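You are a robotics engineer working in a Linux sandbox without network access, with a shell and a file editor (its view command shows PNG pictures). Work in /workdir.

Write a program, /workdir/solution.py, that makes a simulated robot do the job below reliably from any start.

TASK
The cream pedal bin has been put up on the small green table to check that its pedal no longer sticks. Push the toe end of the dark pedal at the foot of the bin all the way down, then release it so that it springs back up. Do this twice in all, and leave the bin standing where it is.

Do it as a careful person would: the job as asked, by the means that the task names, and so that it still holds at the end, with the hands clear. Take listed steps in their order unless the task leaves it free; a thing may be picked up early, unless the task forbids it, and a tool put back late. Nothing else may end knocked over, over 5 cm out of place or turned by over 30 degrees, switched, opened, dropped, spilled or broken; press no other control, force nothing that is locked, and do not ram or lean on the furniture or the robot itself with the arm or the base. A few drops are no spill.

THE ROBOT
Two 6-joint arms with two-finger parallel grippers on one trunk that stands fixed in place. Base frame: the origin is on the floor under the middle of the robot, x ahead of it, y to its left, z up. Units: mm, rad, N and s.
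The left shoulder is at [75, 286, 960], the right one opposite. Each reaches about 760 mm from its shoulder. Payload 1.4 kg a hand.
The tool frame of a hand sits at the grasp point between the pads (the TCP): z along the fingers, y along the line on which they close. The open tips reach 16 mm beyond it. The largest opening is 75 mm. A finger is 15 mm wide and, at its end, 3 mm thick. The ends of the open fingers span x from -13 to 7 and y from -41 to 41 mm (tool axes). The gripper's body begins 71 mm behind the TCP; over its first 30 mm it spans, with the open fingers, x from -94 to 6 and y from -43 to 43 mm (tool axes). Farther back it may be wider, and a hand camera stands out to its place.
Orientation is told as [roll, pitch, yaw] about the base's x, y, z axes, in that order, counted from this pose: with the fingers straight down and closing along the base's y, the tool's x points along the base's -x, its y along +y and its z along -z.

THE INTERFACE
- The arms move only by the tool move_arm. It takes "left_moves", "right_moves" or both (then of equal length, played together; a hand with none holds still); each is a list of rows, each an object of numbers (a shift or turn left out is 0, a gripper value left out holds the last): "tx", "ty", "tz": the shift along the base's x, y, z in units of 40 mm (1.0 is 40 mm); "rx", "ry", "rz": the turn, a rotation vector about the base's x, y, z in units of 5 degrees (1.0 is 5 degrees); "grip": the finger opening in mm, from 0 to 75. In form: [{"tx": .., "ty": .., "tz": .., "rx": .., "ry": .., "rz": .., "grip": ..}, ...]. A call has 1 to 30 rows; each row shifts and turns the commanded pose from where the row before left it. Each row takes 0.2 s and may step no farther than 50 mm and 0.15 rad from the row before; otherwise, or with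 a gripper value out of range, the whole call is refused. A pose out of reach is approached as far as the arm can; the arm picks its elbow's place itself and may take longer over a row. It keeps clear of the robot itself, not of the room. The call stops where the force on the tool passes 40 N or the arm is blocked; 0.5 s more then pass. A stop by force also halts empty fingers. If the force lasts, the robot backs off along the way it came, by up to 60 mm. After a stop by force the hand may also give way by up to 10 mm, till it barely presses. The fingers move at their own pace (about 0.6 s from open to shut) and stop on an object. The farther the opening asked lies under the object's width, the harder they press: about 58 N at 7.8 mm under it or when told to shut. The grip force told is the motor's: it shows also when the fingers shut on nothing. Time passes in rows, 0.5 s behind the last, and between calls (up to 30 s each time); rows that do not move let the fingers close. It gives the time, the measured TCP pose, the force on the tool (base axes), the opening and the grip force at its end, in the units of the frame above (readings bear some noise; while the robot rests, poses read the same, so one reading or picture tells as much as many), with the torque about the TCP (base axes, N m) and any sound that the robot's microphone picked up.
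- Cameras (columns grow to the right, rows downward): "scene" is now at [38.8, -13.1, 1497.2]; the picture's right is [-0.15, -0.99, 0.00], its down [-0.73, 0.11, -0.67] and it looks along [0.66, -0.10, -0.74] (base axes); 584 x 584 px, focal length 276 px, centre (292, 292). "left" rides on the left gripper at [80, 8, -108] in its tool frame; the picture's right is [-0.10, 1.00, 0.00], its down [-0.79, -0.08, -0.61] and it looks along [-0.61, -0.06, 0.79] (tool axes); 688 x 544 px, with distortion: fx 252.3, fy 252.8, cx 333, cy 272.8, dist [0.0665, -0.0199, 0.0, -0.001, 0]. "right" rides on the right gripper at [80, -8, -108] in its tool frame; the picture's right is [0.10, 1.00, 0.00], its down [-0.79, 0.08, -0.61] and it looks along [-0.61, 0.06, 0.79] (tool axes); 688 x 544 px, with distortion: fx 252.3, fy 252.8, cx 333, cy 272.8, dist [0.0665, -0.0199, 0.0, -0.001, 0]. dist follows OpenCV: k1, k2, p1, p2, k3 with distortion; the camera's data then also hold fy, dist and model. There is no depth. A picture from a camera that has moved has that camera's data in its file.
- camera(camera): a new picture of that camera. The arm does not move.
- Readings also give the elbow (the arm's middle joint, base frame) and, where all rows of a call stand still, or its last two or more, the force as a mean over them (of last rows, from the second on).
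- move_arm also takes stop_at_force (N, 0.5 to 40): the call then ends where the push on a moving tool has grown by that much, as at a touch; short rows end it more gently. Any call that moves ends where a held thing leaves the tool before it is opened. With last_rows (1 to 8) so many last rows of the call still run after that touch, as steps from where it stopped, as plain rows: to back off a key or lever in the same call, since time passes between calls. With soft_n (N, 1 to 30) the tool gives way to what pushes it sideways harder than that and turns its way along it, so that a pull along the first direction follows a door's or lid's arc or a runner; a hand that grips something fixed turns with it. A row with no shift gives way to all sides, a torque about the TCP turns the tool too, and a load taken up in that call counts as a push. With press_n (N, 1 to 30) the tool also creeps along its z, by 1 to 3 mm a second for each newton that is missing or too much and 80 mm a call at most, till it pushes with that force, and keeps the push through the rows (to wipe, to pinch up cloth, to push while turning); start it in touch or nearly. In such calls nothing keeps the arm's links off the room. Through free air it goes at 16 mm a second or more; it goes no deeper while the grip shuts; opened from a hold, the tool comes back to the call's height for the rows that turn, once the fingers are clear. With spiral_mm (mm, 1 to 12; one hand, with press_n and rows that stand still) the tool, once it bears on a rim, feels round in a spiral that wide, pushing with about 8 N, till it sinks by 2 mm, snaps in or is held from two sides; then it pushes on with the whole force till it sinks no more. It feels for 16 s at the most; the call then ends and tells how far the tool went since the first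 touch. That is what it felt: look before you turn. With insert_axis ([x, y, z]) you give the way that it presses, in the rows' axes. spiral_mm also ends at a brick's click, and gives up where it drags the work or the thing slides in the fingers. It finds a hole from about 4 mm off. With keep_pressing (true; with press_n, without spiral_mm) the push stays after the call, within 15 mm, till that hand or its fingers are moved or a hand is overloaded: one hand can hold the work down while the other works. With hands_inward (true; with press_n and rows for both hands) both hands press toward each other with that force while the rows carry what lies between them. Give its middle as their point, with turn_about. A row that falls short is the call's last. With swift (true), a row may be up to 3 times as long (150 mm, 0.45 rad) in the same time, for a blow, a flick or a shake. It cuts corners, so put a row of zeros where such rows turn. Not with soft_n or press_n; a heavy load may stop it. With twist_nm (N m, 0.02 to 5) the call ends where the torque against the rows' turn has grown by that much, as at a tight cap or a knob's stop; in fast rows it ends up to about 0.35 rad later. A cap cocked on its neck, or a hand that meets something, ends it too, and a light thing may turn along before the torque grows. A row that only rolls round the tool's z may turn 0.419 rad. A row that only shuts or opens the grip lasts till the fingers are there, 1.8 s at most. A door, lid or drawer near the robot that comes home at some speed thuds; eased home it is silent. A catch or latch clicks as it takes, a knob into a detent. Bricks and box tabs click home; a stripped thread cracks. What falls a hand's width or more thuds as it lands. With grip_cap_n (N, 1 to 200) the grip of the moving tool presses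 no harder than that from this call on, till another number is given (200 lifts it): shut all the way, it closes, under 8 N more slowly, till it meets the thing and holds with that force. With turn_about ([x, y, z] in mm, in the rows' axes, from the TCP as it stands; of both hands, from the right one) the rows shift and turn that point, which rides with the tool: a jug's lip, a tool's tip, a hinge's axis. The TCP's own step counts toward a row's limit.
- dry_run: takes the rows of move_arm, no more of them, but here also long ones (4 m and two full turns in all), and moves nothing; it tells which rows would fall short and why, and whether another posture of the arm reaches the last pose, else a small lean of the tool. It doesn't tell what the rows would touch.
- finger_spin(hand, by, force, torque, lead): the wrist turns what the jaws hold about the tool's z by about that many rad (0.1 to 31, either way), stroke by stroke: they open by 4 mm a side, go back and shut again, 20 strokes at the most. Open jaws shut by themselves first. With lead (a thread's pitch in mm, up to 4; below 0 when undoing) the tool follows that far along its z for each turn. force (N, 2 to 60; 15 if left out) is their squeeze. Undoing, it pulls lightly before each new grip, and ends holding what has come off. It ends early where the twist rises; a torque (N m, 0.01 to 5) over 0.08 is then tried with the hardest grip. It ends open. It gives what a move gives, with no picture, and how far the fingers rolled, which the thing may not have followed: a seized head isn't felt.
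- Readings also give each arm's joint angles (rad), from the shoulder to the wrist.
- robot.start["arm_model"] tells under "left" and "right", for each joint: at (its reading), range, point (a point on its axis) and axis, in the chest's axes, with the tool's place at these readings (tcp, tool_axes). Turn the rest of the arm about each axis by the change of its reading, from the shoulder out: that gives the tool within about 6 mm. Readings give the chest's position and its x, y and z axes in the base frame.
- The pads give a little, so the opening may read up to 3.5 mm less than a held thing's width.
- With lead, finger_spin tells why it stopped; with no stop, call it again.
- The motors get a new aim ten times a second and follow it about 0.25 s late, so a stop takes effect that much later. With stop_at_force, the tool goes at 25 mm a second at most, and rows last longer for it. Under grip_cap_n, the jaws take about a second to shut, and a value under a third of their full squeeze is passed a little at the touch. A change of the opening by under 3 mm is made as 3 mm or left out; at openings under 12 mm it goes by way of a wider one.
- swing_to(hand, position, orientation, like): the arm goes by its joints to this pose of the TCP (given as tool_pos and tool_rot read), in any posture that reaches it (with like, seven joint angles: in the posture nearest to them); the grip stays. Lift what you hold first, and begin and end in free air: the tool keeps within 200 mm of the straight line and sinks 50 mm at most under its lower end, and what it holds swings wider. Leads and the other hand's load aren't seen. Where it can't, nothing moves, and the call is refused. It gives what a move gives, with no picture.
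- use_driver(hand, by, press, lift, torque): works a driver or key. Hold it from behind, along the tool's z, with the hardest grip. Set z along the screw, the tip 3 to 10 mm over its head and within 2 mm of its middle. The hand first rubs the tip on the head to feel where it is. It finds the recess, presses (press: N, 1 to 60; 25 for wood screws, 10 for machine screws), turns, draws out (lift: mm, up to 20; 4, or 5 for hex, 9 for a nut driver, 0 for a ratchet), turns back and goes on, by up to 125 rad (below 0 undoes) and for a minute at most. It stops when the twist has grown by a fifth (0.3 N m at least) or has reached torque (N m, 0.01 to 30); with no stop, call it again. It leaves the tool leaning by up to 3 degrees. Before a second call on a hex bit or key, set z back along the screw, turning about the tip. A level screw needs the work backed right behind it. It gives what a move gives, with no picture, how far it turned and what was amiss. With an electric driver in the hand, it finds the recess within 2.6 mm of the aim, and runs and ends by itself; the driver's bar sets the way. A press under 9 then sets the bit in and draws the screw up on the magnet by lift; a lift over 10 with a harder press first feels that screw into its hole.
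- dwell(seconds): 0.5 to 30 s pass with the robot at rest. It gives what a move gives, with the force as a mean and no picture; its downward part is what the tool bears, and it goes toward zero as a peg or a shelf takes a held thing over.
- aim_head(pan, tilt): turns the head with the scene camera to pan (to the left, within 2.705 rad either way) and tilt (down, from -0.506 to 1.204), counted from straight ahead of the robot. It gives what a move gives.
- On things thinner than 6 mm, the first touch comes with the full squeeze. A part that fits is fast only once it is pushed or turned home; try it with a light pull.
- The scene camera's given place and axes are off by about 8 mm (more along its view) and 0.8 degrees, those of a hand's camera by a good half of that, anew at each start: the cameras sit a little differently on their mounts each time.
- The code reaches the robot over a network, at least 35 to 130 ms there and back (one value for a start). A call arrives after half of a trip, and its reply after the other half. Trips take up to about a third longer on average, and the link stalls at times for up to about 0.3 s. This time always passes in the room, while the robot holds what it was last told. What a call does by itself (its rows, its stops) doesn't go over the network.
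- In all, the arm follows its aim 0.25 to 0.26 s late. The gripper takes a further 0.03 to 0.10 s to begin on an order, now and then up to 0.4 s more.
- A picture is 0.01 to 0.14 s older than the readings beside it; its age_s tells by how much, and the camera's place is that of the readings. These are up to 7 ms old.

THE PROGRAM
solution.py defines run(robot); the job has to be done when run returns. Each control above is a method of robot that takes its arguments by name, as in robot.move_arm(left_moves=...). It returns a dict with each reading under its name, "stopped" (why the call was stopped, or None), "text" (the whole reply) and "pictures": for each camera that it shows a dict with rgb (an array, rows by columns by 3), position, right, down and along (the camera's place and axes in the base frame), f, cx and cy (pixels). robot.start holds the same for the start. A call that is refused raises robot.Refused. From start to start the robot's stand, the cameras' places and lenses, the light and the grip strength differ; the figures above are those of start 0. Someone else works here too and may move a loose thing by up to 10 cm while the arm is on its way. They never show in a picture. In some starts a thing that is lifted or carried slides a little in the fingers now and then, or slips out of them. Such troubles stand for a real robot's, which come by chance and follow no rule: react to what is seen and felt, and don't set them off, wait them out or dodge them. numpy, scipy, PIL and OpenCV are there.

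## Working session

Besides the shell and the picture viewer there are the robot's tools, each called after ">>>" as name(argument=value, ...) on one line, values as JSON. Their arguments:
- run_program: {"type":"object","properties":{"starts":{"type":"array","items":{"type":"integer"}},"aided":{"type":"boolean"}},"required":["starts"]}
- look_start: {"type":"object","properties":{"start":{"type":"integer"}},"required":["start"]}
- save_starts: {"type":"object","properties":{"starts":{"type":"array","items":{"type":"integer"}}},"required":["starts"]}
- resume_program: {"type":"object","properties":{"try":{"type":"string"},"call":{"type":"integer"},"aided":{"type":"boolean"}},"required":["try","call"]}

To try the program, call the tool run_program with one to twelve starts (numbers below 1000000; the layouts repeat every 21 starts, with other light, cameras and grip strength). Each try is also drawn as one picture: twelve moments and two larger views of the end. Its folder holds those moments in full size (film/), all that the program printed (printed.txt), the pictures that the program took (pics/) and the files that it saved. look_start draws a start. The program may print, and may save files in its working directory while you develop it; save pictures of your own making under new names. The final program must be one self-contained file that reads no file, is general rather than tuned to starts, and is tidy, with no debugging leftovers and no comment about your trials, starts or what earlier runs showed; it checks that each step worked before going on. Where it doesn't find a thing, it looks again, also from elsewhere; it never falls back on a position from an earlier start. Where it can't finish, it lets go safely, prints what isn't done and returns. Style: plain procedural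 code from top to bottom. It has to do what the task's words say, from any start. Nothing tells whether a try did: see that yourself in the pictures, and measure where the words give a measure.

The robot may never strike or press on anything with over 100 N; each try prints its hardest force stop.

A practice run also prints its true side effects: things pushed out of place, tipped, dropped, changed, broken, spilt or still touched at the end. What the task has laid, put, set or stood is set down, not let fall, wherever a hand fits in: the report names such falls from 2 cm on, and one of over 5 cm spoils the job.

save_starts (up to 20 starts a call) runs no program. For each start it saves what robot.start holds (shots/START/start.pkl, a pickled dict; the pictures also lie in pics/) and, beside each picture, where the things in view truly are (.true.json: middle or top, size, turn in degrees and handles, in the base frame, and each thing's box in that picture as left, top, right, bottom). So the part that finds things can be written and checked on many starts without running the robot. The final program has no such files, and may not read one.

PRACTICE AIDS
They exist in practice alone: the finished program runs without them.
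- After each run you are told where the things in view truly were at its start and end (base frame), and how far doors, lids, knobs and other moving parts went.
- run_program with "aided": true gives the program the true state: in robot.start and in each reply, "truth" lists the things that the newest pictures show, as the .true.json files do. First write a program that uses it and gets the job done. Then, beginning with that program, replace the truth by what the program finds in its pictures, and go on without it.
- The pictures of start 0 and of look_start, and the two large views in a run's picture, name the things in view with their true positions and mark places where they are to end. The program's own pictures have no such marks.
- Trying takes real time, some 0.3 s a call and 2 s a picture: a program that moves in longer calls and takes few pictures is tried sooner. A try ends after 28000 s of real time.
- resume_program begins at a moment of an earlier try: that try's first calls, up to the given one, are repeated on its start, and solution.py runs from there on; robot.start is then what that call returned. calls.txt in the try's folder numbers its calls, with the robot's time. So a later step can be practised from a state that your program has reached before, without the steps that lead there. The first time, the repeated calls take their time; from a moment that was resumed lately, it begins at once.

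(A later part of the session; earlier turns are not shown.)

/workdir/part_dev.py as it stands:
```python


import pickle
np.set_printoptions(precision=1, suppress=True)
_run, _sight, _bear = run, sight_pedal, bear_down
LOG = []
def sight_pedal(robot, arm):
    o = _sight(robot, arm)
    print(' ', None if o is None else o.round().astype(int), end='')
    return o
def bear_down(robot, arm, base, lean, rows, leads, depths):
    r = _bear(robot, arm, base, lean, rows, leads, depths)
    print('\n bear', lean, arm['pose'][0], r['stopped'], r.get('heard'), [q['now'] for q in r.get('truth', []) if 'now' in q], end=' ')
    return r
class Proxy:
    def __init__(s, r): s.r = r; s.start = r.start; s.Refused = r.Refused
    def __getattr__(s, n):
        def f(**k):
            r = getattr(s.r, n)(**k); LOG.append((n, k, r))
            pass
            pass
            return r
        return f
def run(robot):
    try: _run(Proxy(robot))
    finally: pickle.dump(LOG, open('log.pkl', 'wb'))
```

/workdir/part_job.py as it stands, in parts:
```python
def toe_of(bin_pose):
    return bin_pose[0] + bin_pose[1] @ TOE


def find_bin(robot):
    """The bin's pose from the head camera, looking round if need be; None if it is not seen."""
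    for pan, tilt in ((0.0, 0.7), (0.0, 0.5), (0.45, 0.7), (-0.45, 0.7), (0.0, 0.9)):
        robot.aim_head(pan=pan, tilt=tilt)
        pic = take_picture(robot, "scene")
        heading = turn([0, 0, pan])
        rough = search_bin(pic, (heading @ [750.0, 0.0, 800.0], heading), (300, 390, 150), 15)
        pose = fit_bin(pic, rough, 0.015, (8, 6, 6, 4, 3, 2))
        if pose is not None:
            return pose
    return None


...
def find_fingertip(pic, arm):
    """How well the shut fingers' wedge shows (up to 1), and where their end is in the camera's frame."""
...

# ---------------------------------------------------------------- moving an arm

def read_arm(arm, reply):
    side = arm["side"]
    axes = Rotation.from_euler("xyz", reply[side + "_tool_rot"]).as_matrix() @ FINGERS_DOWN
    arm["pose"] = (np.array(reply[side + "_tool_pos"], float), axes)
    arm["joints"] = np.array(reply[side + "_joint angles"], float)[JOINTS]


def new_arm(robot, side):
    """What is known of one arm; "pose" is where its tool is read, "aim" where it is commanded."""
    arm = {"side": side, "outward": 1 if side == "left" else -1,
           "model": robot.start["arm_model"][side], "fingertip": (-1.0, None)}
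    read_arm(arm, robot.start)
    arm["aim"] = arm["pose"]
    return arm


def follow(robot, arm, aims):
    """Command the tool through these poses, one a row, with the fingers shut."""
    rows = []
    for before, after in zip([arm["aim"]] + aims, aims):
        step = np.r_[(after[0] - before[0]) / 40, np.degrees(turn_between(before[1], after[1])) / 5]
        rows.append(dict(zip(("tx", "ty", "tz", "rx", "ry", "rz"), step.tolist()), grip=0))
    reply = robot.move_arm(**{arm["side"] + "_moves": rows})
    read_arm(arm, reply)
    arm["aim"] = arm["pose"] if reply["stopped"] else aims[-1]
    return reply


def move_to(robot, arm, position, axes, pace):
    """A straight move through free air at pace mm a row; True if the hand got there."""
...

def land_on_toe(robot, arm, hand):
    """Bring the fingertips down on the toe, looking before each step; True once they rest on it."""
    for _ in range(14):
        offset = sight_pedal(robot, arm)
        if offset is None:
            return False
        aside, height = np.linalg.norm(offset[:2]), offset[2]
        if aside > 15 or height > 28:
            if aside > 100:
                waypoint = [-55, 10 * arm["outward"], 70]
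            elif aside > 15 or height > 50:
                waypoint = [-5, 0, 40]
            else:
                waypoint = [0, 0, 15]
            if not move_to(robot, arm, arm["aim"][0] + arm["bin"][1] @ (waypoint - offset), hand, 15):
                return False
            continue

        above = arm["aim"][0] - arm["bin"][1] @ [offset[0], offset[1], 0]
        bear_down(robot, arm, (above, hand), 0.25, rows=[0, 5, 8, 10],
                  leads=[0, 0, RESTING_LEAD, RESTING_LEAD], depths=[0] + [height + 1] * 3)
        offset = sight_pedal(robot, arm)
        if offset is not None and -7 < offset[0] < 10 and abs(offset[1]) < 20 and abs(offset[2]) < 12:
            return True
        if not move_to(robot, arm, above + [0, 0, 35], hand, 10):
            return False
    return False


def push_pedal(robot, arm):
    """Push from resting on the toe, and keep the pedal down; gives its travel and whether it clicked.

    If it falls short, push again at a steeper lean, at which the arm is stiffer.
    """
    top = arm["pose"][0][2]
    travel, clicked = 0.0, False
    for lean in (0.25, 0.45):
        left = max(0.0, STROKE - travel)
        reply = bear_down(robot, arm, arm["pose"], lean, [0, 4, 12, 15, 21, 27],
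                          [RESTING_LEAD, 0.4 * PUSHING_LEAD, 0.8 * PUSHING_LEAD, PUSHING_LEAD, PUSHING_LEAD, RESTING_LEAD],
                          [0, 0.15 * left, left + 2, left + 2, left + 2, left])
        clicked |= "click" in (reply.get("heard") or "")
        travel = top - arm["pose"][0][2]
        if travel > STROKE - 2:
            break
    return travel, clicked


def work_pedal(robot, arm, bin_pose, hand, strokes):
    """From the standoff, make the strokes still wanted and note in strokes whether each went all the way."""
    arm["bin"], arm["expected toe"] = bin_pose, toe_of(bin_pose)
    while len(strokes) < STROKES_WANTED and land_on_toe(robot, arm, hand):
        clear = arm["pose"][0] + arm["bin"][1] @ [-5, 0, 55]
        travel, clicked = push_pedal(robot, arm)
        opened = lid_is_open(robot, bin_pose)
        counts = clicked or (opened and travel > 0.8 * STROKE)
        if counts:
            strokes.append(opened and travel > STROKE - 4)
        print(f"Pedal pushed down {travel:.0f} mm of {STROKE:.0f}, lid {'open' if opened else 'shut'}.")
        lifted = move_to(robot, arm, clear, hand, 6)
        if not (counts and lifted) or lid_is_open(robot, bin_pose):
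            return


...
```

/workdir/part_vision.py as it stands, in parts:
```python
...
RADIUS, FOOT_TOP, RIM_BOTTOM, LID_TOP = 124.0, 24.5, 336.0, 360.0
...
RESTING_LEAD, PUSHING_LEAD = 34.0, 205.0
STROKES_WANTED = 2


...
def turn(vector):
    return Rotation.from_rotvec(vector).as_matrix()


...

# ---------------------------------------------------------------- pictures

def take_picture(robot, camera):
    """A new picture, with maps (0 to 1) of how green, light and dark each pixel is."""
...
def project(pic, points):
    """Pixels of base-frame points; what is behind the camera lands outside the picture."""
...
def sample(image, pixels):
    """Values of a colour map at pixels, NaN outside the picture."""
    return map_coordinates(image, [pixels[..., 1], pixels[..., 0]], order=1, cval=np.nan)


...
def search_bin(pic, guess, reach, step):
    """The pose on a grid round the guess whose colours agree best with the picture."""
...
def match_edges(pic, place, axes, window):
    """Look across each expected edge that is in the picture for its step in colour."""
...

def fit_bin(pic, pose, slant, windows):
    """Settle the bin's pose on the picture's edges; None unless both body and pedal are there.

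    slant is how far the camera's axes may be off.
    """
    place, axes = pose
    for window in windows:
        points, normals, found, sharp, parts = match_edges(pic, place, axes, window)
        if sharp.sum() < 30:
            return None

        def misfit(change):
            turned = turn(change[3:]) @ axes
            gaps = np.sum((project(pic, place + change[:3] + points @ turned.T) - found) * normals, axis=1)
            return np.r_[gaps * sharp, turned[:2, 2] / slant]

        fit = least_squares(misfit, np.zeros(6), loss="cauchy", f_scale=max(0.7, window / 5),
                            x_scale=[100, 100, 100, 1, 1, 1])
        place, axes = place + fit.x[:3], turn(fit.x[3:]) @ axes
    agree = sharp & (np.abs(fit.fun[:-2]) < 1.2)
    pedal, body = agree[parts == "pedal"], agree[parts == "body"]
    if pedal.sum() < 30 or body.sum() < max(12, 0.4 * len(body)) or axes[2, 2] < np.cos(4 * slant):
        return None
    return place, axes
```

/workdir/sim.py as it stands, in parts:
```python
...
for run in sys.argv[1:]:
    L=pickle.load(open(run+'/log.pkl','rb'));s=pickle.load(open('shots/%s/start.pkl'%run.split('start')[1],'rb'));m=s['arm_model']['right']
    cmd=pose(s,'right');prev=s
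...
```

```bash
cd /workdir && python3 - <<'E'
s=open('part_job.py').read()
a=s.index('        reply = bear_down(robot, arm, arm["pose"], lean');b=s.index('        clicked |=')
s=s[:a]+'''        reply = bear_down(robot, arm, arm["pose"], lean, rows=[0, 2, 14, 20, 24, 29],
                          leads=[RESTING_LEAD, *PUSHING_LEAD * np.array([0.5, 0.8, 1, 1]), RESTING_LEAD],
                          depths=[0, 0.2 * left, left, left, left, left])
'''+s[b:]
s=s.replace("STROKE - travel)\n","STROKE - travel)\n")
open('part_job.py','w').write(s)
d=open('part_dev.py').read()
d=d.replace("""    print('\\n bear', lean, arm['pose'][0], r['stopped'], r.get('heard'), [q['now'] for q in r.get('truth', []) if 'now' in q], end=' ')""",
"""    if len(rows) > 4: print(' BEAR', lean, (r['stopped'] or '')[11:55], r.get('heard'), [q['now'] for q in r.get('truth', []) if q['name'] == 'pedal'], end=' ')""")
d=d.replace("    print(' ', None if o is None else o.round().astype(int), end='')","    if o is None or o[2] < 8: print(None if o is None else o.round().astype(int), end='')")
open('part_dev.py','w').write(d)
E
cat part_vision.py part_job.py part_dev.py > solution.py && python3 -c "import solution"
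```

```text
(no output)
```

>>> run_program(starts=[4,8,16,17,18,19,23,24,25,26,27,28], aided=true)

```text
start 4: the program ran to its end; ended at 55 s after 35 calls; force stops 0; side effects: none; picture: runs/016_start4/film.png
truly, at the start (base frame, mm): pedal middle [570.0, 0.0, 839.0], turned to -0.0 degrees (shut 0.0, open 6.0)
truly, at the end (base frame, mm): pedal middle [570.0, 0.0, 839.0], turned to -0.0 degrees (shut 0.0, open 6.0)
truly, parts that move: pedal turns from 0 (shut) to 6 (open) degrees: -0 at the start, -0 to 6.5 on the way, -0 at the end; pedal bin lid turns from 0 (shut) to 94 (open) degrees: -0 at the start, -0 to -0 on the way, -0 at the end
[ 1 -1 -4] BEAR 0.25  click [6.5] Pedal pushed down 28 mm of 28, lid open.
[ 0 -1 -4] BEAR 0.25  click [6.5] Pedal pushed down 28 mm of 28, lid open.
Done: the pedal went all the way down and sprang back twice.

start 8: the program ran to its end; ended at 57 s after 35 calls; force stops 0; side effects: none; picture: runs/016_start8/film.png
truly, at the start (base frame, mm): pedal middle [620.0, 0.0, 839.0], turned to -0.0 degrees (shut 0.0, open 6.0)
truly, at the end (base frame, mm): pedal middle [620.0, 0.0, 839.0], turned to -0.0 degrees (shut 0.0, open 6.0)
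truly, parts that move: pedal turns from 0 (shut) to 6 (open) degrees: -0 at the start, -0 to 6.5 on the way, -0 at the end; pedal bin lid turns from 0 (shut) to 94 (open) degrees: -0 at the start, -0 to -0 on the way, -0 at the end
[1 0 0] BEAR 0.25  click [6.5] Pedal pushed down 27 mm of 28, lid open.
[1 1 0] BEAR 0.25  click [6.5] Pedal pushed down 28 mm of 28, lid open.
Done: the pedal went all the way down and sprang back twice.

start 16: the program ran to its end; ended at 58 s after 35 calls; force stops 0; side effects: none; picture: runs/016_start16/film.png
truly, at the start (base frame, mm): pedal middle [570.0, 0.0, 839.0], turned to -0.0 degrees (shut 0.0, open 6.0)
truly, at the end (base frame, mm): pedal middle [570.0, 0.0, 839.0], turned to -0.0 degrees (shut 0.0, open 6.0)
truly, parts that move: pedal turns from 0 (shut) to 6 (open) degrees: -0 at the start, -0 to 6.5 on the way, -0 at the end; pedal bin lid turns from 0 (shut) to 94 (open) degrees: -0 at the start, -0 to -0 on the way, -0 at the end
[0 0 0] BEAR 0.25  click [6.5] Pedal pushed down 28 mm of 28, lid open.
[-1  0  0] BEAR 0.25  click [6.5] Pedal pushed down 28 mm of 28, lid open.
Done: the pedal went all the way down and sprang back twice.

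start 17: the program ran to its end; ended at 57 s after 35 calls; force stops 0; side effects: none; picture: runs/016_start17/film.png
truly, at the start (base frame, mm): pedal middle [620.0, 0.0, 839.0], turned to -0.0 degrees (shut 0.0, open 6.0)
truly, at the end (base frame, mm): pedal middle [620.0, 0.0, 839.0], turned to -0.0 degrees (shut 0.0, open 6.0)
truly, parts that move: pedal turns from 0 (shut) to 6 (open) degrees: -0 at the start, -0 to 6.5 on the way, -0 at the end; pedal bin lid turns from 0 (shut) to 94 (open) degrees: -0 at the start, -0 to -0 on the way, -0 at the end
[ 1  0 -3] BEAR 0.25  click [6.5] Pedal pushed down 28 mm of 28, lid open.
[-1 -1 -3] BEAR 0.25  click [6.5] Pedal pushed down 28 mm of 28, lid open.
Done: the pedal went all the way down and sprang back twice.

start 18: the program ran to its end; ended at 56 s after 35 calls; force stops 0; side effects: none; picture: runs/016_start18/film.png
truly, at the start (base frame, mm): pedal middle [620.0, 0.0, 839.0], turned to -0.0 degrees (shut 0.0, open 6.0)
truly, at the end (base frame, mm): pedal middle [620.0, 0.0, 839.0], turned to -0.0 degrees (shut 0.0, open 6.0)
truly, parts that move: pedal turns from 0 (shut) to 6 (open) degrees: -0 at the start, -0 to 6.5 on the way, -0 at the end; pedal bin lid turns from 0 (shut) to 94 (open) degrees: -0 at the start, -0 to -0 on the way, -0 at the end
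[-1 -1 -5] BEAR 0.25  click [6.5] Pedal pushed down 29 mm of 28, lid open.
[-2 -2 -5] BEAR 0.25  click [6.5] Pedal pushed down 29 mm of 28, lid open.
Done: the pedal went all the way down and sprang back twice.

start 19: the program ran to its end; ended at 56 s after 35 calls; force stops 0; side effects: none; picture: runs/016_start19/film.png
truly, at the start (base frame, mm): pedal middle [620.0, 0.0, 839.0], turned to -0.0 degrees (shut 0.0, open 6.0)
truly, at the end (base frame, mm): pedal middle [620.0, 0.0, 839.0], turned to -0.0 degrees (shut 0.0, open 6.0)
truly, parts that move: pedal turns from 0 (shut) to 6 (open) degrees: -0 at the start, -0 to 6.5 on the way, -0 at the end; pedal bin lid turns from 0 (shut) to 94 (open) degrees: -0 at the start, -0 to -0 on the way, -0 at the end
[-1 -1 -9] BEAR 0.25  click [6.5] Pedal pushed down 29 mm of 28, lid open.
[-3 -2 -7] BEAR 0.25  click [6.5] Pedal pushed down 29 mm of 28, lid open.
Done: the pedal went all the way down and sprang back twice.

start 23: the program ran to its end; ended at 56 s after 35 calls; force stops 0; side effects: none; picture: runs/016_start23/film.png
truly, at the start (base frame, mm): pedal middle [620.0, 0.0, 839.0], turned to -0.0 degrees (shut 0.0, open 6.0)
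truly, at the end (base frame, mm): pedal middle [620.0, 0.0, 839.0], turned to -0.0 degrees (shut 0.0, open 6.0)
truly, parts that move: pedal turns from 0 (shut) to 6 (open) degrees: -0 at the start, -0 to 6.5 on the way, -0 at the end; pedal bin lid turns from 0 (shut) to 94 (open) degrees: -0 at the start, -0 to -0 on the way, -0 at the end
[ 3  2 -2] BEAR 0.25  click [6.5] Pedal pushed down 28 mm of 28, lid open.
[ 0 -1 -2] BEAR 0.25  click [6.5] Pedal pushed down 28 mm of 28, lid open.
Done: the pedal went all the way down and sprang back twice.

start 24: the program ran to its end; ended at 60 s after 35 calls; force stops 0; side effects: none; picture: runs/016_start24/film.png
truly, at the start (base frame, mm): pedal middle [620.0, -50.0, 839.0], turned to -0.0 degrees (shut 0.0, open 6.0)
truly, at the end (base frame, mm): pedal middle [620.0, -50.0, 839.0], turned to -0.0 degrees (shut 0.0, open 6.0)
truly, parts that move: pedal turns from 0 (shut) to 6 (open) degrees: -0 at the start, -0 to 6.5 on the way, -0 at the end; pedal bin lid turns from 0 (shut) to 94 (open) degrees: -0 at the start, -0 to -0 on the way, -0 at the end
[ 2 -1  0] BEAR 0.25  click [6.5] Pedal pushed down 28 mm of 28, lid open.
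[2 1 0] BEAR 0.25  click [6.5] Pedal pushed down 28 mm of 28, lid open.
Done: the pedal went all the way down and sprang back twice.

start 25: the program ran to its end; ended at 55 s after 35 calls; force stops 0; side effects: none; picture: runs/016_start25/film.png
truly, at the start (base frame, mm): pedal middle [570.0, 0.0, 839.0], turned to -0.0 degrees (shut 0.0, open 6.0)
truly, at the end (base frame, mm): pedal middle [570.0, 0.0, 839.0], turned to -0.0 degrees (shut 0.0, open 6.0)
truly, parts that move: pedal turns from 0 (shut) to 6 (open) degrees: -0 at the start, -0 to 6.5 on the way, -0 at the end; pedal bin lid turns from 0 (shut) to 94 (open) degrees: -0 at the start, -0 to -0 on the way, -0 at the end
[ 1  0 -1] BEAR 0.25  click [6.5] Pedal pushed down 28 mm of 28, lid open.
[ 0  1 -1] BEAR 0.25  click [6.5] Pedal pushed down 28 mm of 28, lid open.
Done: the pedal went all the way down and sprang back twice.

start 26: the program ran to its end; ended at 57 s after 35 calls; force stops 0; side effects: none; picture: runs/016_start26/film.png
truly, at the start (base frame, mm): pedal middle [620.0, 0.0, 839.0], turned to -0.0 degrees (shut 0.0, open 6.0)
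truly, at the end (base frame, mm): pedal middle [620.0, 0.0, 839.0], turned to -0.0 degrees (shut 0.0, open 6.0)
truly, parts that move: pedal turns from 0 (shut) to 6 (open) degrees: -0 at the start, -0 to 6.5 on the way, -0 at the end; pedal bin lid turns from 0 (shut) to 94 (open) degrees: -0 at the start, -0 to -0 on the way, -0 at the end
[ 2 -2  0] BEAR 0.25  click [6.5] Pedal pushed down 28 mm of 28, lid open.
[ 1  0 -1] BEAR 0.25  click [6.5] Pedal pushed down 28 mm of 28, lid open.
Done: the pedal went all the way down and sprang back twice.

start 27: the program ran to its end; ended at 56 s after 35 calls; force stops 0; side effects: none; picture: runs/016_start27/film.png
truly, at the start (base frame, mm): pedal middle [620.0, -50.0, 839.0], turned to -0.0 degrees (shut 0.0, open 6.0)
truly, at the end (base frame, mm): pedal middle [620.0, -50.0, 839.0], turned to -0.0 degrees (shut 0.0, open 6.0)
truly, parts that move: pedal turns from 0 (shut) to 6 (open) degrees: -0 at the start, -0 to 6.5 on the way, -0 at the end; pedal bin lid turns from 0 (shut) to 94 (open) degrees: -0 at the start, -0 to -0 on the way, -0 at the end
[ 0  0 -3] BEAR 0.25  click [6.5] Pedal pushed down 28 mm of 28, lid open.
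[-1  0 -3] BEAR 0.25  click [6.5] Pedal pushed down 28 mm of 28, lid open.
Done: the pedal went all the way down and sprang back twice.

start 28: the program ran to its end; ended at 57 s after 35 calls; force stops 0; side effects: none; picture: runs/016_start28/film.png
truly, at the start (base frame, mm): pedal middle [570.0, 0.0, 839.0], turned to -0.0 degrees (shut 0.0, open 6.0)
truly, at the end (base frame, mm): pedal middle [570.0, 0.0, 839.0], turned to -0.0 degrees (shut 0.0, open 6.0)
truly, parts that move: pedal turns from 0 (shut) to 6 (open) degrees: -0 at the start, -0 to 6.5 on the way, -0 at the end; pedal bin lid turns from 0 (shut) to 94 (open) degrees: -0 at the start, -0 to -0 on the way, -0 at the end
[3 1 5] BEAR 0.25  click [6.5] Pedal pushed down 28 mm of 28, lid open.
[3 2 5] BEAR 0.25  click [6.5] Pedal pushed down 28 mm of 28, lid open.
Done: the pedal went all the way down and sprang back twice.
```

```bash
cd /workdir && python3 - <<'E'
import pickle,numpy as np,glob
S=set()
for i in range(40):
    s=pickle.load(open(f'shots/{i}/start.pkl','rb'))
    for c,p in s['pictures'].items():
        S.add((c,p['rgb'].shape,round(p['f']),round(p['cx']),round(p['cy']),p.get('model'),tuple(np.round(p.get('dist',[]),3).tolist())))
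    S.add(('chest',str(np.round(s['chest axes'],2).tolist()),str(np.round(s['chest position'],-1))))
for x in sorted(S,key=str):print(x)
E
python3 - <<'E'
s=open('/workdir/part_job.py').read()
a=s.index('def sight_pedal');b=s.index('# ---------------------------------------------------------------- moving an arm')
s=s[:a]+'''def sight_pedal(robot, arm, touching=False):
    """Update arm["bin"] from the hand camera and give the fingertips' offset from the toe, in the bin's axes.

    None if the fingers are not seen, or the bin with its pedal raised is not near where the head saw it.
    A picture gives only the fingertips' direction; touching the pedal settles their distance too.
    """
    for _ in range(2):
        pic = take_picture(robot, arm["side"])
        arm["fingertip"] = max(arm["fingertip"], find_fingertip(pic, arm), key=lambda found: found[0])
        score, fingertip = arm["fingertip"]
        pose = fit_bin(pic, arm["bin"], 0.07, (12, 8, 5, 3, 3))
        if pose is None:
            pose = fit_bin(pic, search_bin(pic, arm["bin"], (104, 104, 40), 8), 0.07, (20, 16, 12, 8, 5, 3, 3))
        if pose is None or score < 0.6 or np.linalg.norm(toe_of(pose) - arm["expected toe"]) > 70:
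            continue
        arm["bin"] = pose
        eye, ray = (pic["position"] - toe_of(pose)) @ pose[1], pic["axes"] @ fingertip @ pose[1]
        if touching:
            arm["fingertip scale"] = np.clip(-eye[2] / ray[2], 0.85, 1.15)
        return eye + arm["fingertip scale"] * ray
    return None


'''+s[b:]
s=s.replace('''"model": robot.start["arm_model"][side], "fingertip": (-1.0, None)}''','''"model": robot.start["arm_model"][side], "fingertip": (-1.0, None), "fingertip scale": 1.0}''')
a=s.index('def land_on_toe');b=s.index('def push_pedal')
s=s[:a]+'''def land_on_toe(robot, arm, hand):
    """Bring the fingertips down on the toe, looking before each step; True once they rest on it."""
    for _ in range(16):
        offset = sight_pedal(robot, arm)
        if offset is None:
            return False
        aside, height = np.linalg.norm(offset[:2]), offset[2]
        if aside > 7 or height > 28:
            if aside > 100:
                waypoint = [-55, 10 * arm["outward"], 70]
            elif aside > 15 or height > 50:
                waypoint = [-5, 0, 40]
            else:
                waypoint = [0, 0, 16]
            if not move_to(robot, arm, arm["aim"][0] + arm["bin"][1] @ (waypoint - offset), hand, 15):
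                return False
            continue

        above = arm["aim"][0] - arm["bin"][1] @ [offset[0], offset[1], 0]
        bear_down(robot, arm, (above, hand), LEANS[0], rows=[0, 5, 8, 10],
                  leads=[0, 0, RESTING_LEAD, RESTING_LEAD], depths=[0] + [height + 2] * 3)
        offset = sight_pedal(robot, arm, touching=True)
        if offset is not None and -7 < offset[0] < 10 and abs(offset[1]) < 25 and abs(offset[2]) < 5:
            return True
        if not move_to(robot, arm, above + [0, 0, 35], hand, 10):
            return False
    return False


'''+s[b:]
s=s.replace("for lean in (0.25, 0.45):","for lean in LEANS:")
s=s.replace('''        clear = arm["pose"][0] + arm["bin"][1] @ [-5, 0, 55]
''','''        clear_height = arm["pose"][0][2] + 55
''').replace("move_to(robot, arm, clear, hand, 6)",'move_to(robot, arm, np.r_[arm["pose"][0][:2], clear_height], hand, 6)')
open('/workdir/part_job.py','w').write(s)
v=open('/workdir/part_vision.py').read()
v=v.replace('''STROKES_WANTED = 2
''','''# The push's share towards the bin: at first, and if the pedal then is not down.
LEANS = (0.25, 0.45)
STROKES_WANTED = 2
''')
open('/workdir/part_vision.py','w').write(v)
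d=open('/workdir/part_dev.py').read()
d=d.replace("def sight_pedal(robot, arm):\n    o = _sight(robot, arm)","def sight_pedal(robot, arm, touching=False):\n    o = _sight(robot, arm, touching)")
d=d.replace("if o is None or o[2] < 8: print(None if o is None else o.round().astype(int), end='')","if o is None or touching: print(None if o is None else o.round().astype(int), round(float(arm['fingertip scale']), 2), end='')")
open('/workdir/part_dev.py','w').write(d)
E
cat > marg.py <<'E'
import pickle,glob,sys,re
src=open('part_vision.py').read().replace("    if pedal.sum() < 30","    STAT[:]=[pedal.sum(),body.sum(),body.mean(),np.degrees(np.arccos(axes[2,2]))]\n    if pedal.sum() < 30")+"\nSTAT=[]\n"+open('part_job.py').read()
exec(src)
np.set_printoptions(precision=2,suppress=True,linewidth=200)
class Rb:
    def __init__(s,p):s.p=p
    def camera(s,camera):return {'pictures':{camera:s.p}}
    def aim_head(s,**k):pass
for run in sys.argv[1:]:
    L=pickle.load(open(run+'/log.pkl','rb'));pose=None;H=[];sc=[];dk=[];dist=[];arm={'side':'right'};first=None
    for n,k,r in L:
        if n=='move_arm':read_arm(arm,r)
        if n!='camera':continue
        p=r['pictures'][k['camera']];pic=take_picture(Rb(p),'c')
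        if k['camera']=='scene':
            if pose is None: pose=hp=find_bin(Rb(p));S=list(STAT)
            mouth=np.array([[0.0,y,LID_TOP-10] for y in range(-50,51,10)]);dk.append(sample(pic['dark'],project(pic,pose[0]+mouth@pose[1].T)).mean())
        else:
            q=fit_bin(pic,hp,0.07,(12,8,5,3,3))
            if q is None:q=fit_bin(pic,search_bin(pic,hp,(104,104,40),8),0.07,(20,16,12,8,5,3,3));print('  searched',end='')
            hp=q;H.append(list(STAT));sc.append(find_fingertip(pic,arm)[0]);dist.append(np.linalg.norm(toe_of(q)-toe_of(pose)))
    H=np.array(H);dk=np.array(dk)
    print(run[5:],'scene',np.array(S),'hand min',H.min(0)[:3],'tilt',H[:,3].max().round(1),'tip',round(sc[0],2),'dist',round(max(dist)),'dark',dk[dk<.5].max().round(2),dk[dk>.5].min().round(2))
E
python3 marg.py runs/014_* runs/016_start{16,17,18,19,23,24,25,26,27,28}
```

```text
('chest', '[[1.0, 0.0, 0.0], [0.0, 1.0, 0.0], [0.0, 0.0, 1.0]]', '[  0.   0. 960.]')
('chest', '[[1.0, 0.0, 0.0], [0.0, 1.0, 0.0], [0.0, 0.0, 1.0]]', '[  0.  -0. 960.]')
('chest', '[[1.0, 0.0, 0.0], [0.0, 1.0, 0.0], [0.0, 0.0, 1.0]]', '[ -0.   0. 960.]')
('chest', '[[1.0, 0.0, 0.0], [0.0, 1.0, 0.0], [0.0, 0.0, 1.0]]', '[ -0.  -0. 960.]')
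('left', (544, 688, 3), 252, 333, 273, 'radial', (0.066, -0.02, 0.0, -0.001, 0.0))
('right', (544, 688, 3), 252, 333, 273, 'radial', (0.066, -0.02, 0.0, -0.001, 0.0))
('scene', (584, 584, 3), 219, 292, 292, None, ())
('scene', (584, 584, 3), 223, 292, 292, None, ())
('scene', (584, 584, 3), 224, 292, 292, None, ())
('scene', (584, 584, 3), 225, 292, 292, None, ())
('scene', (584, 584, 3), 226, 292, 292, None, ())
('scene', (584, 584, 3), 228, 292, 292, None, ())
('scene', (584, 584, 3), 229, 292, 292, None, ())
('scene', (584, 584, 3), 230, 292, 292, None, ())
('scene', (584, 584, 3), 234, 292, 292, None, ())
('scene', (584, 584, 3), 235, 292, 292, None, ())
('scene', (584, 584, 3), 240, 292, 292, None, ())
('scene', (584, 584, 3), 244, 292, 292, None, ())
('scene', (584, 584, 3), 250, 292, 292, None, ())
('scene', (584, 584, 3), 252, 292, 292, None, ())
('scene', (584, 584, 3), 253, 292, 292, None, ())
('scene', (584, 584, 3), 255, 292, 292, None, ())
('scene', (584, 584, 3), 256, 292, 292, None, ())
('scene', (584, 584, 3), 257, 292, 292, None, ())
('scene', (584, 584, 3), 259, 292, 292, None, ())
('scene', (584, 584, 3), 261, 292, 292, None, ())
('scene', (584, 584, 3), 262, 292, 292, None, ())
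('scene', (584, 584, 3), 263, 292, 292, None, ())
('scene', (584, 584, 3), 264, 292, 292, None, ())
('scene', (584, 584, 3), 267, 292, 292, None, ())
('scene', (584, 584, 3), 270, 292, 292, None, ())
('scene', (584, 584, 3), 272, 292, 292, None, ())
('scene', (584, 584, 3), 275, 292, 292, None, ())
('scene', (584, 584, 3), 276, 292, 292, None, ())
('scene', (584, 584, 3), 277, 292, 292, None, ())
('scene', (584, 584, 3), 279, 292, 292, None, ())
('scene', (584, 584, 3), 284, 292, 292, None, ())
('scene', (584, 584, 3), 286, 292, 292, None, ())
('scene', (584, 584, 3), 294, 292, 292, None, ())
('scene', (584, 584, 3), 297, 292, 292, None, ())
('scene', (584, 584, 3), 299, 292, 292, None, ())
('scene', (584, 584, 3), 303, 292, 292, None, ())
014_start10 scene [ 58.   135.     0.92   1.08] hand min [39.   30.    0.84] tilt 1.9 tip 0.98 dist 12 dark 0.0 1.0
  searched014_start11 scene [ 58.   135.     0.92   2.13] hand min [40.   28.    0.88] tilt 3.3 tip 0.95 dist 39 dark 0.0 1.0
014_start12 scene [ 57.   135.     0.92   2.1 ] hand min [41.   30.    0.89] tilt 2.4 tip 0.96 dist 23 dark 0.0 1.0
  searched014_start13 scene [ 53.   144.     0.98   2.22] hand min [38.   25.    0.81] tilt 3.4 tip 0.95 dist 36 dark 0.0 1.0
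014_start14 scene [ 57.   136.     0.93   1.33] hand min [40.   32.    0.86] tilt 4.4 tip 0.97 dist 20 dark 0.0 1.0
014_start3 scene [ 55.   144.     0.98   1.57] hand min [40.   24.    0.86] tilt 5.8 tip 0.96 dist 26 dark 0.0 1.0
014_start4 scene [ 57.   133.     0.91   1.92] hand min [38.   27.    0.88] tilt 4.6 tip 0.98 dist 28 dark 0.0 1.0
014_start5 scene [ 56.   141.     0.97   2.06] hand min [37.   25.    0.89] tilt 4.3 tip 0.97 dist 16 dark 0.0 1.0
014_start6 scene [ 56.   143.     0.98   1.64] hand min [38.   27.    0.85] tilt 1.8 tip 0.94 dist 22 dark 0.0 1.0
  searched014_start7 scene [ 58.   135.     0.92   1.22] hand min [38.   28.    0.83] tilt 9.4 tip 0.91 dist 40 dark 0.0 1.0
014_start8 scene [ 56.   144.     0.99   0.8 ] hand min [42.   28.    0.88] tilt 2.6 tip 0.97 dist 19 dark 0.0 1.0
014_start9 scene [ 57.   136.     0.93   1.84] hand min [39.   26.    0.87] tilt 1.5 tip 0.95 dist 22 dark 0.0 1.0
016_start16 scene [ 57.   141.     0.97   1.32] hand min [36.   19.    0.59] tilt 1.6 tip 0.94 dist 19 dark 0.0 1.0
  searched016_start17 scene [ 56.   139.     0.95   1.91] hand min [41.   26.    0.85] tilt 5.8 tip 0.98 dist 21 dark 0.0 1.0
016_start18 scene [ 55.   141.     0.97   1.09] hand min [37.   17.    0.56] tilt 4.6 tip 0.93 dist 23 dark 0.0 1.0
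016_start19 scene [ 56.   138.     0.94   1.56] hand min [37.   18.    0.56] tilt 1.9 tip 0.94 dist 14 dark 0.0 1.0
  searched016_start23 scene [ 57.   133.     0.9    1.87] hand min [42.   27.    0.86] tilt 7.2 tip 0.95 dist 34 dark 0.0 1.0
016_start24 scene [ 56.   142.     0.97   2.06] hand min [35.   19.    0.59] tilt 5.8 tip 0.96 dist 35 dark 0.0 1.0
016_start25 scene [ 57.   134.     0.92   2.26] hand min [40.   28.    0.88] tilt 5.0 tip 0.97 dist 25 dark 0.0 1.0
  searched016_start26 scene [ 54.   143.     0.97   1.25] hand min [36.   23.    0.82] tilt 4.6 tip 0.95 dist 31 dark 0.0 1.0
016_start27 scene [ 55.   142.     0.97   2.71] hand min [38.   28.    0.88] tilt 1.6 tip 0.94 dist 18 dark 0.0 1.0
  searched016_start28 scene [ 57.   134.     0.92   2.34] hand min [42.   19.    0.56] tilt 9.1 tip 0.89 dist 68 dark 0.0 1.0
```

```bash
cd /workdir && cat > ov.py <<'E'
import pickle,glob,sys
exec(open('part_vision.py').read()+open('part_job.py').read())
np.set_printoptions(precision=1,suppress=True,linewidth=200)
class Rb:
    def __init__(s,p):s.p=p
    def camera(s,camera):return {'pictures':{camera:s.p}}
    def aim_head(s,**k):pass
ims=[];ms=[]
for run in sys.argv[1:]:
    L=pickle.load(open(run+'/log.pkl','rb'));pose=None;i=0
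    for n,k,r in L:
        if n!='camera':continue
        p=r['pictures'][k['camera']];pic=take_picture(Rb(p),'c')
        if k['camera']=='scene':
            if pose is None: pose=hp=find_bin(Rb(p));print(run,toe_of(pose))
        else:
            hp=fit_bin(pic,hp,0.07,(12,8,5,3,3)) or fit_bin(pic,search_bin(pic,hp,(104,104,40),8),0.07,(20,16,12,8,5,3,3));i+=1
            print('  ',toe_of(hp),np.degrees(Rotation.from_matrix(hp[1]).as_rotvec()))
            if i==5:
                pts,nr,found,sharp,parts=match_edges(pic,*hp,3);px=project(pic,hp[0]+pts@hp[1].T)
                ok=sharp&(abs(np.sum((px-found)*nr,1))<1.2)
                im=cv2.resize(p['rgb'][:300,220:480],None,fx=2,fy=2)
                m=cv2.resize((np.dstack([pic['light'],pic['green'],pic['light']])*255).astype(np.uint8)[:300,220:480],None,fx=2,fy=2)
                for u,o in zip(px,ok):
                    for I in(im,m):cv2.circle(I,tuple(((u-[220,0])*2+.5).astype(int).tolist()),2,(255,255,0) if o else (255,0,0),-1)
                ims.append(im);ms.append(m);break
cv2.imwrite('z.png',np.vstack([np.hstack(ims),np.hstack(ms)])[...,::-1])
E
python3 ov.py runs/016_start{18,19,24,28}
```

```text
runs/016_start18 [614.4   5.5 843.5]
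   [612.  -13.3 830.7] [ 0.8  2.5 -1.6]
   [614.3 -15.1 835.3] [ 1.   3.1 -2. ]
   [615.3 -14.3 840.1] [-1.   4.1 -1.8]
   [615.8 -14.8 839.7] [-0.2  4.2 -1.7]
   [616.7 -13.8 836.9] [ 0.7  3.8 -1.9]
runs/016_start19 [621.9  -1.7 845.8]
   [615.8  -5.2 851.1] [ 1.3  0.  -1. ]
   [614.7  -7.5 852.2] [ 0.9  0.4 -1.5]
   [613.9  -7.8 854. ] [-1.   1.4 -1.4]
   [613.6  -8.1 854.2] [-0.8  1.8 -1.2]
   [612.9  -7.5 852. ] [-0.5  1.4 -1.3]
runs/016_start24 [605.7 -34.7 854.8]
   [626.5 -51.2 832. ] [-3.1  0.8  2.4]
   [627.4 -54.7 838.5] [-3.8  1.4  1.9]
   [627.7 -55.5 841.2] [-4.8  2.   1.9]
   [627.4 -54.7 840.9] [-5.4  1.8  1.6]
   [626.7 -53.1 839.9] [-5.1  2.1  1.8]
runs/016_start28 [563.1  11.3 867.2]
   [574.1 -20.  807.7] [-5.5  3.9  0.3]
   [576.7  -9.9 816.1] [-5.9  5.4 -0. ]
   [578.7  -7.  821.8] [-6.2  6.   0. ]
   [580.2  -5.2 820.9] [-5.3  5.7 -0.1]
   [581.2  -3.2 820.4] [-5.6  5.9  0. ]
```

View /workdir/z.png

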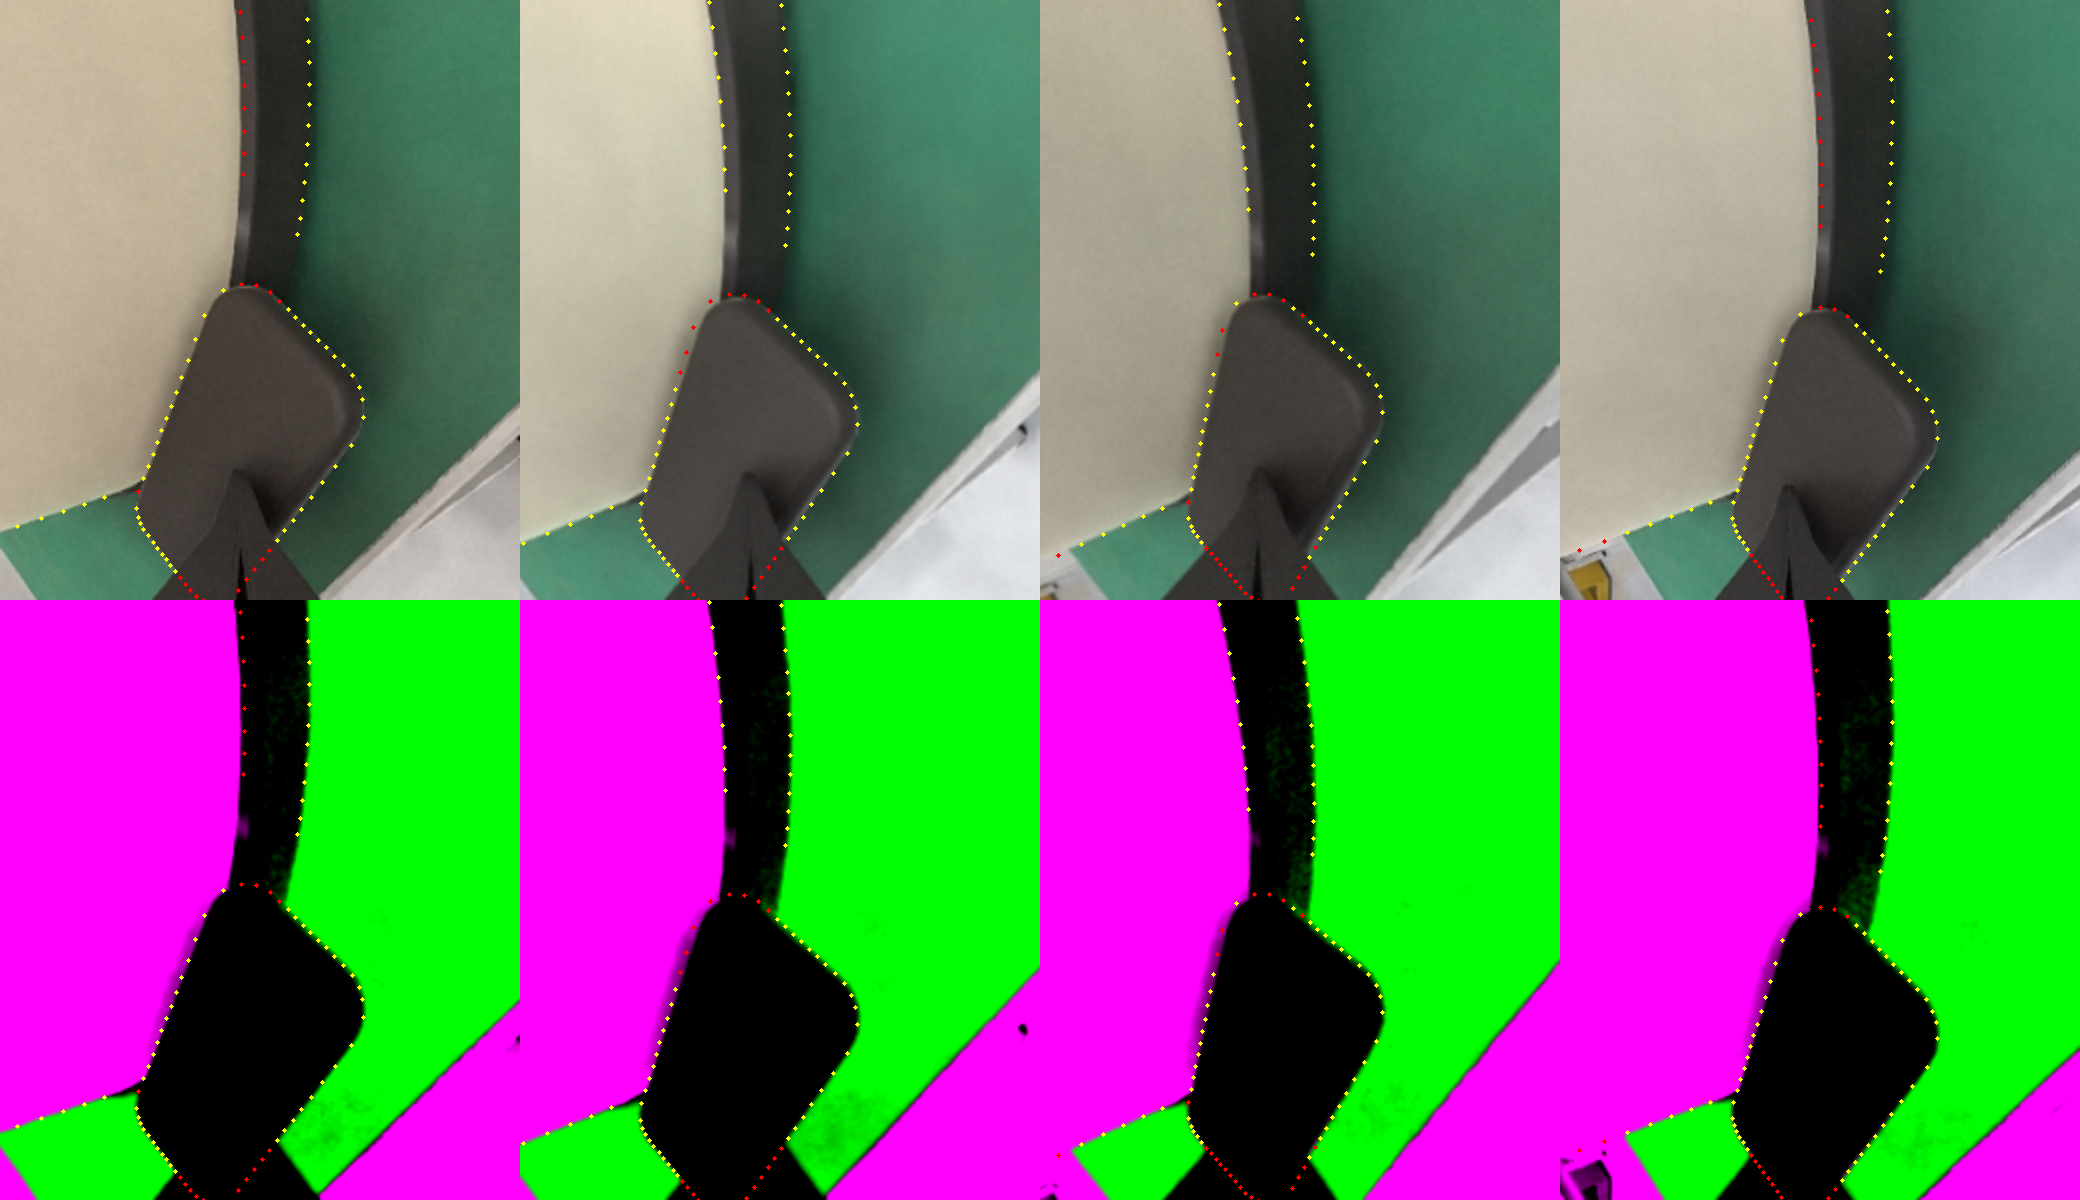

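```bash
cd /workdir && python3 - <<'E'
v=open('part_vision.py').read()
a=v.index('def fit_bin')
v=v[:a]+'''def fit_bin(pic, pose, slant, windows):
    """Settle the bin's pose on the picture's edges; None unless both its body and its raised pedal are there.

    slant is how far the camera's axes may be off; windows are the narrowing search widths in pixels.
    """
    place, axes = pose
    for window in windows:
        points, normals, found, sharp, parts = match_edges(pic, place, axes, window)
        if sharp.sum() < 30:
            return None
        spread = max(0.7, window / 5)

        def gaps(change):
            pixels = project(pic, place + change[:3] + points @ (turn(change[3:]) @ axes).T)
            return np.sum((pixels - found) * normals, axis=1) * sharp

        def misfit(change):
            return np.r_[spread * np.arcsinh(gaps(change) / spread), (turn(change[3:]) @ axes)[:2, 2] / slant]

        change = least_squares(misfit, np.zeros(6), x_scale=[100, 100, 100, 1, 1, 1]).x
        agree = sharp & (np.abs(gaps(change)) < 2)
        place, axes = place + change[:3], turn(change[3:]) @ axes
    pedal, body = agree[parts == "pedal"], agree[parts == "body"]
    if pedal.sum() < 30 or body.sum() < max(12, 0.5 * len(body)) or axes[2, 2] < np.cos(0.3):
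        return None
    return place, axes
'''
open('part_vision.py','w').write(v)
s=open('part_job.py').read()
s=s.replace(''' or np.linalg.norm(toe_of(pose) - arm["expected toe"]) > 70''','')
s=s.replace('''    arm["bin"], arm["expected toe"] = bin_pose, toe_of(bin_pose)''','''    arm["bin"] = bin_pose''')
s=s.replace("None if the fingers are not seen, or the bin with its pedal raised is not near where the head saw it.","None if the fingers, or the bin with its pedal raised, are not seen.")
open('part_job.py','w').write(s)
E
cat > t3.py <<'E'
import pickle,glob,sys
exec(open('part_vision.py').read()+open('part_job.py').read())
np.set_printoptions(precision=1,suppress=True,linewidth=200)
class Rb:
    def __init__(s,p):s.p=p
    def camera(s,camera):return {'pictures':{camera:s.p}}
    def aim_head(s,**k):pass
runs=sorted(glob.glob('runs/014_*')+glob.glob('runs/016_*'))
E={s:[] for s in(0.015,0.005,0.002)};rng=np.random.default_rng(1);acc=rej=bad=0
for run in runs:
    L=pickle.load(open(run+'/log.pkl','rb'));pose=None
    for n,k,r in L:
        if n!='camera':continue
        p=r['pictures'][k['camera']];pic=take_picture(Rb(p),'c')
        if k['camera']=='scene':
            if pose is None:
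                true=np.array([q for q in r['truth'] if q['name']=='pedal'][0]['centre'])+[-7,0,5]
                rough=search_bin(pic,(np.array([750.,0,800]),np.eye(3)),(300,390,150),15)
                for s in E:
                    pose=hp=fit_bin(pic,rough,s,(8,6,6,4,3,2));E[s].append(np.r_[toe_of(pose)-true,np.degrees(Rotation.from_matrix(pose[1]).as_rotvec())])
        else:
            hp=fit_bin(pic,hp,0.07,(12,8,5,3,3)) or fit_bin(pic,search_bin(pic,hp,(104,104,40),8),0.07,(20,16,12,8,5,3,3))
            for t in range(4):
                g=(hp[0]+rng.normal(size=3)*[25,25,15],turn(rng.normal(size=3)*[.04,.04,.12])@hp[1])
                q=fit_bin(pic,g,0.07,(12,8,5,3,3))
                if q is None:rej+=1
                else:
                    e=toe_of(q)-toe_of(hp);acc+=1
                    if np.linalg.norm(e)>3:bad+=1;print(run,'accepted off by',e)
for s in E:print(s,'mean',np.mean(E[s],0),'sd',np.std(E[s],0),'max',np.abs(E[s]).max(0))
print(acc,rej,bad)
E
time python3 t3.py
```

```text
runs/014_start14 accepted off by [-0.8 -9.4  0. ]
runs/014_start14 accepted off by [ 0.4  2.9 -1.2]
runs/014_start3 accepted off by [ 0.5 -8.5  0. ]
runs/014_start7 accepted off by [ 2.1  6.9 -3.2]
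runs/014_start7 accepted off by [ 0.4  4.1 -1. ]
runs/016_start19 accepted off by [ 0.5  3.6 -0.9]
runs/016_start4 accepted off by [ 0.5  4.6 -1.7]
0.015 mean [ 1.1  6.5  7.8  0.2 -1.2  0. ] sd [8.2 6.  8.2 0.5 0.4 0.4] max [16.9 21.7 23.5  1.1  1.8  1. ]
0.005 mean [ 5.5  6.5  2.8  0.1 -0.3 -0. ] sd [9.2 6.1 7.3 0.3 0.1 0.4] max [21.9 21.9 17.7  0.8  0.5  1.1]
0.002 mean [ 6.8  6.5  1.4  0.  -0.1 -0.1] sd [9.5 6.1 7.1 0.1 0.  0.5] max [23.3 22.  16.5  0.3  0.1  1.3]
196 684 7
real	1m19.231s
user	1m11.450s
sys	0m7.885s
```

```bash
cd /workdir && sed -i 's/fit_bin(pic, rough, 0.015,/fit_bin(pic, rough, 0.01,/' part_job.py && cat > part_exp.py <<'E'

_find, _standoff, _work, _new, _bear2 = find_bin, standoff_pose, work_pedal, new_arm, bear_down
MODE = {}
def find_bin(robot):
    p = _find(robot); MODE['n'] = MODE.get('n', 0) + 1
    print('<find>', end='')
    if MODE['n'] == 1 and MODE['k'] in (1, 2, 3):
        p = (p[0] + {1: [-60, 70, 0], 2: [20, -95, 0], 3: [-70, -170, 30]}[MODE['k']], p[1])
    return p
def new_arm(robot, side):
    return _new(robot, {'left': 'right', 'right': 'left'}[side] if MODE['k'] == 0 else side)
def bear_down(robot, arm, base, lean, rows, leads, depths):
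    if MODE['k'] >= 4 and len(rows) > 4 and lean < 0.3:
        leads = np.minimum(leads, {4: 110, 5: 135}[MODE['k']])
    return _bear2(robot, arm, base, lean, rows, leads, depths)
def lid_is_open(robot, pose, _l=lid_is_open):
    return _l(robot, pose if MODE['n'] > 1 or MODE['k'] not in (1, 2, 3) else (pose[0] - {1: [-60, 70, 0], 2: [20, -95, 0], 3: [-70, -170, 30]}[MODE['k']], pose[1]))
_run2 = run
def run(robot):
    MODE.clear(); MODE['k'] = int(abs(robot.start['pictures']['scene']['position'][2]) * 10) % 6
    print('mode', MODE['k']); _run2(robot)
E
python3 - <<'E'
import pickle
for i in range(40):
    s=pickle.load(open(f'/workdir/shots/{i}/start.pkl','rb'));print(i,int(abs(s['pictures']['scene']['position'][2])*10)%6,end=' | ')
E
cat part_vision.py part_job.py part_dev.py part_exp.py > solution.py && python3 -c "import solution"
```

```text
0 2 | 1 3 | 2 1 | 3 3 | 4 0 | 5 5 | 6 5 | 7 5 | 8 3 | 9 5 | 10 4 | 11 0 | 12 2 | 13 1 | 14 1 | 15 0 | 16 3 | 17 4 | 18 3 | 19 4 | 20 0 | 21 4 | 22 2 | 23 4 | 24 1 | 25 3 | 26 1 | 27 0 | 28 5 | 29 3 | 30 4 | 31 0 | 32 2 | 33 0 | 34 3 | 35 0 | 36 5 | 37 0 | 38 1 | 39 1 | 
```

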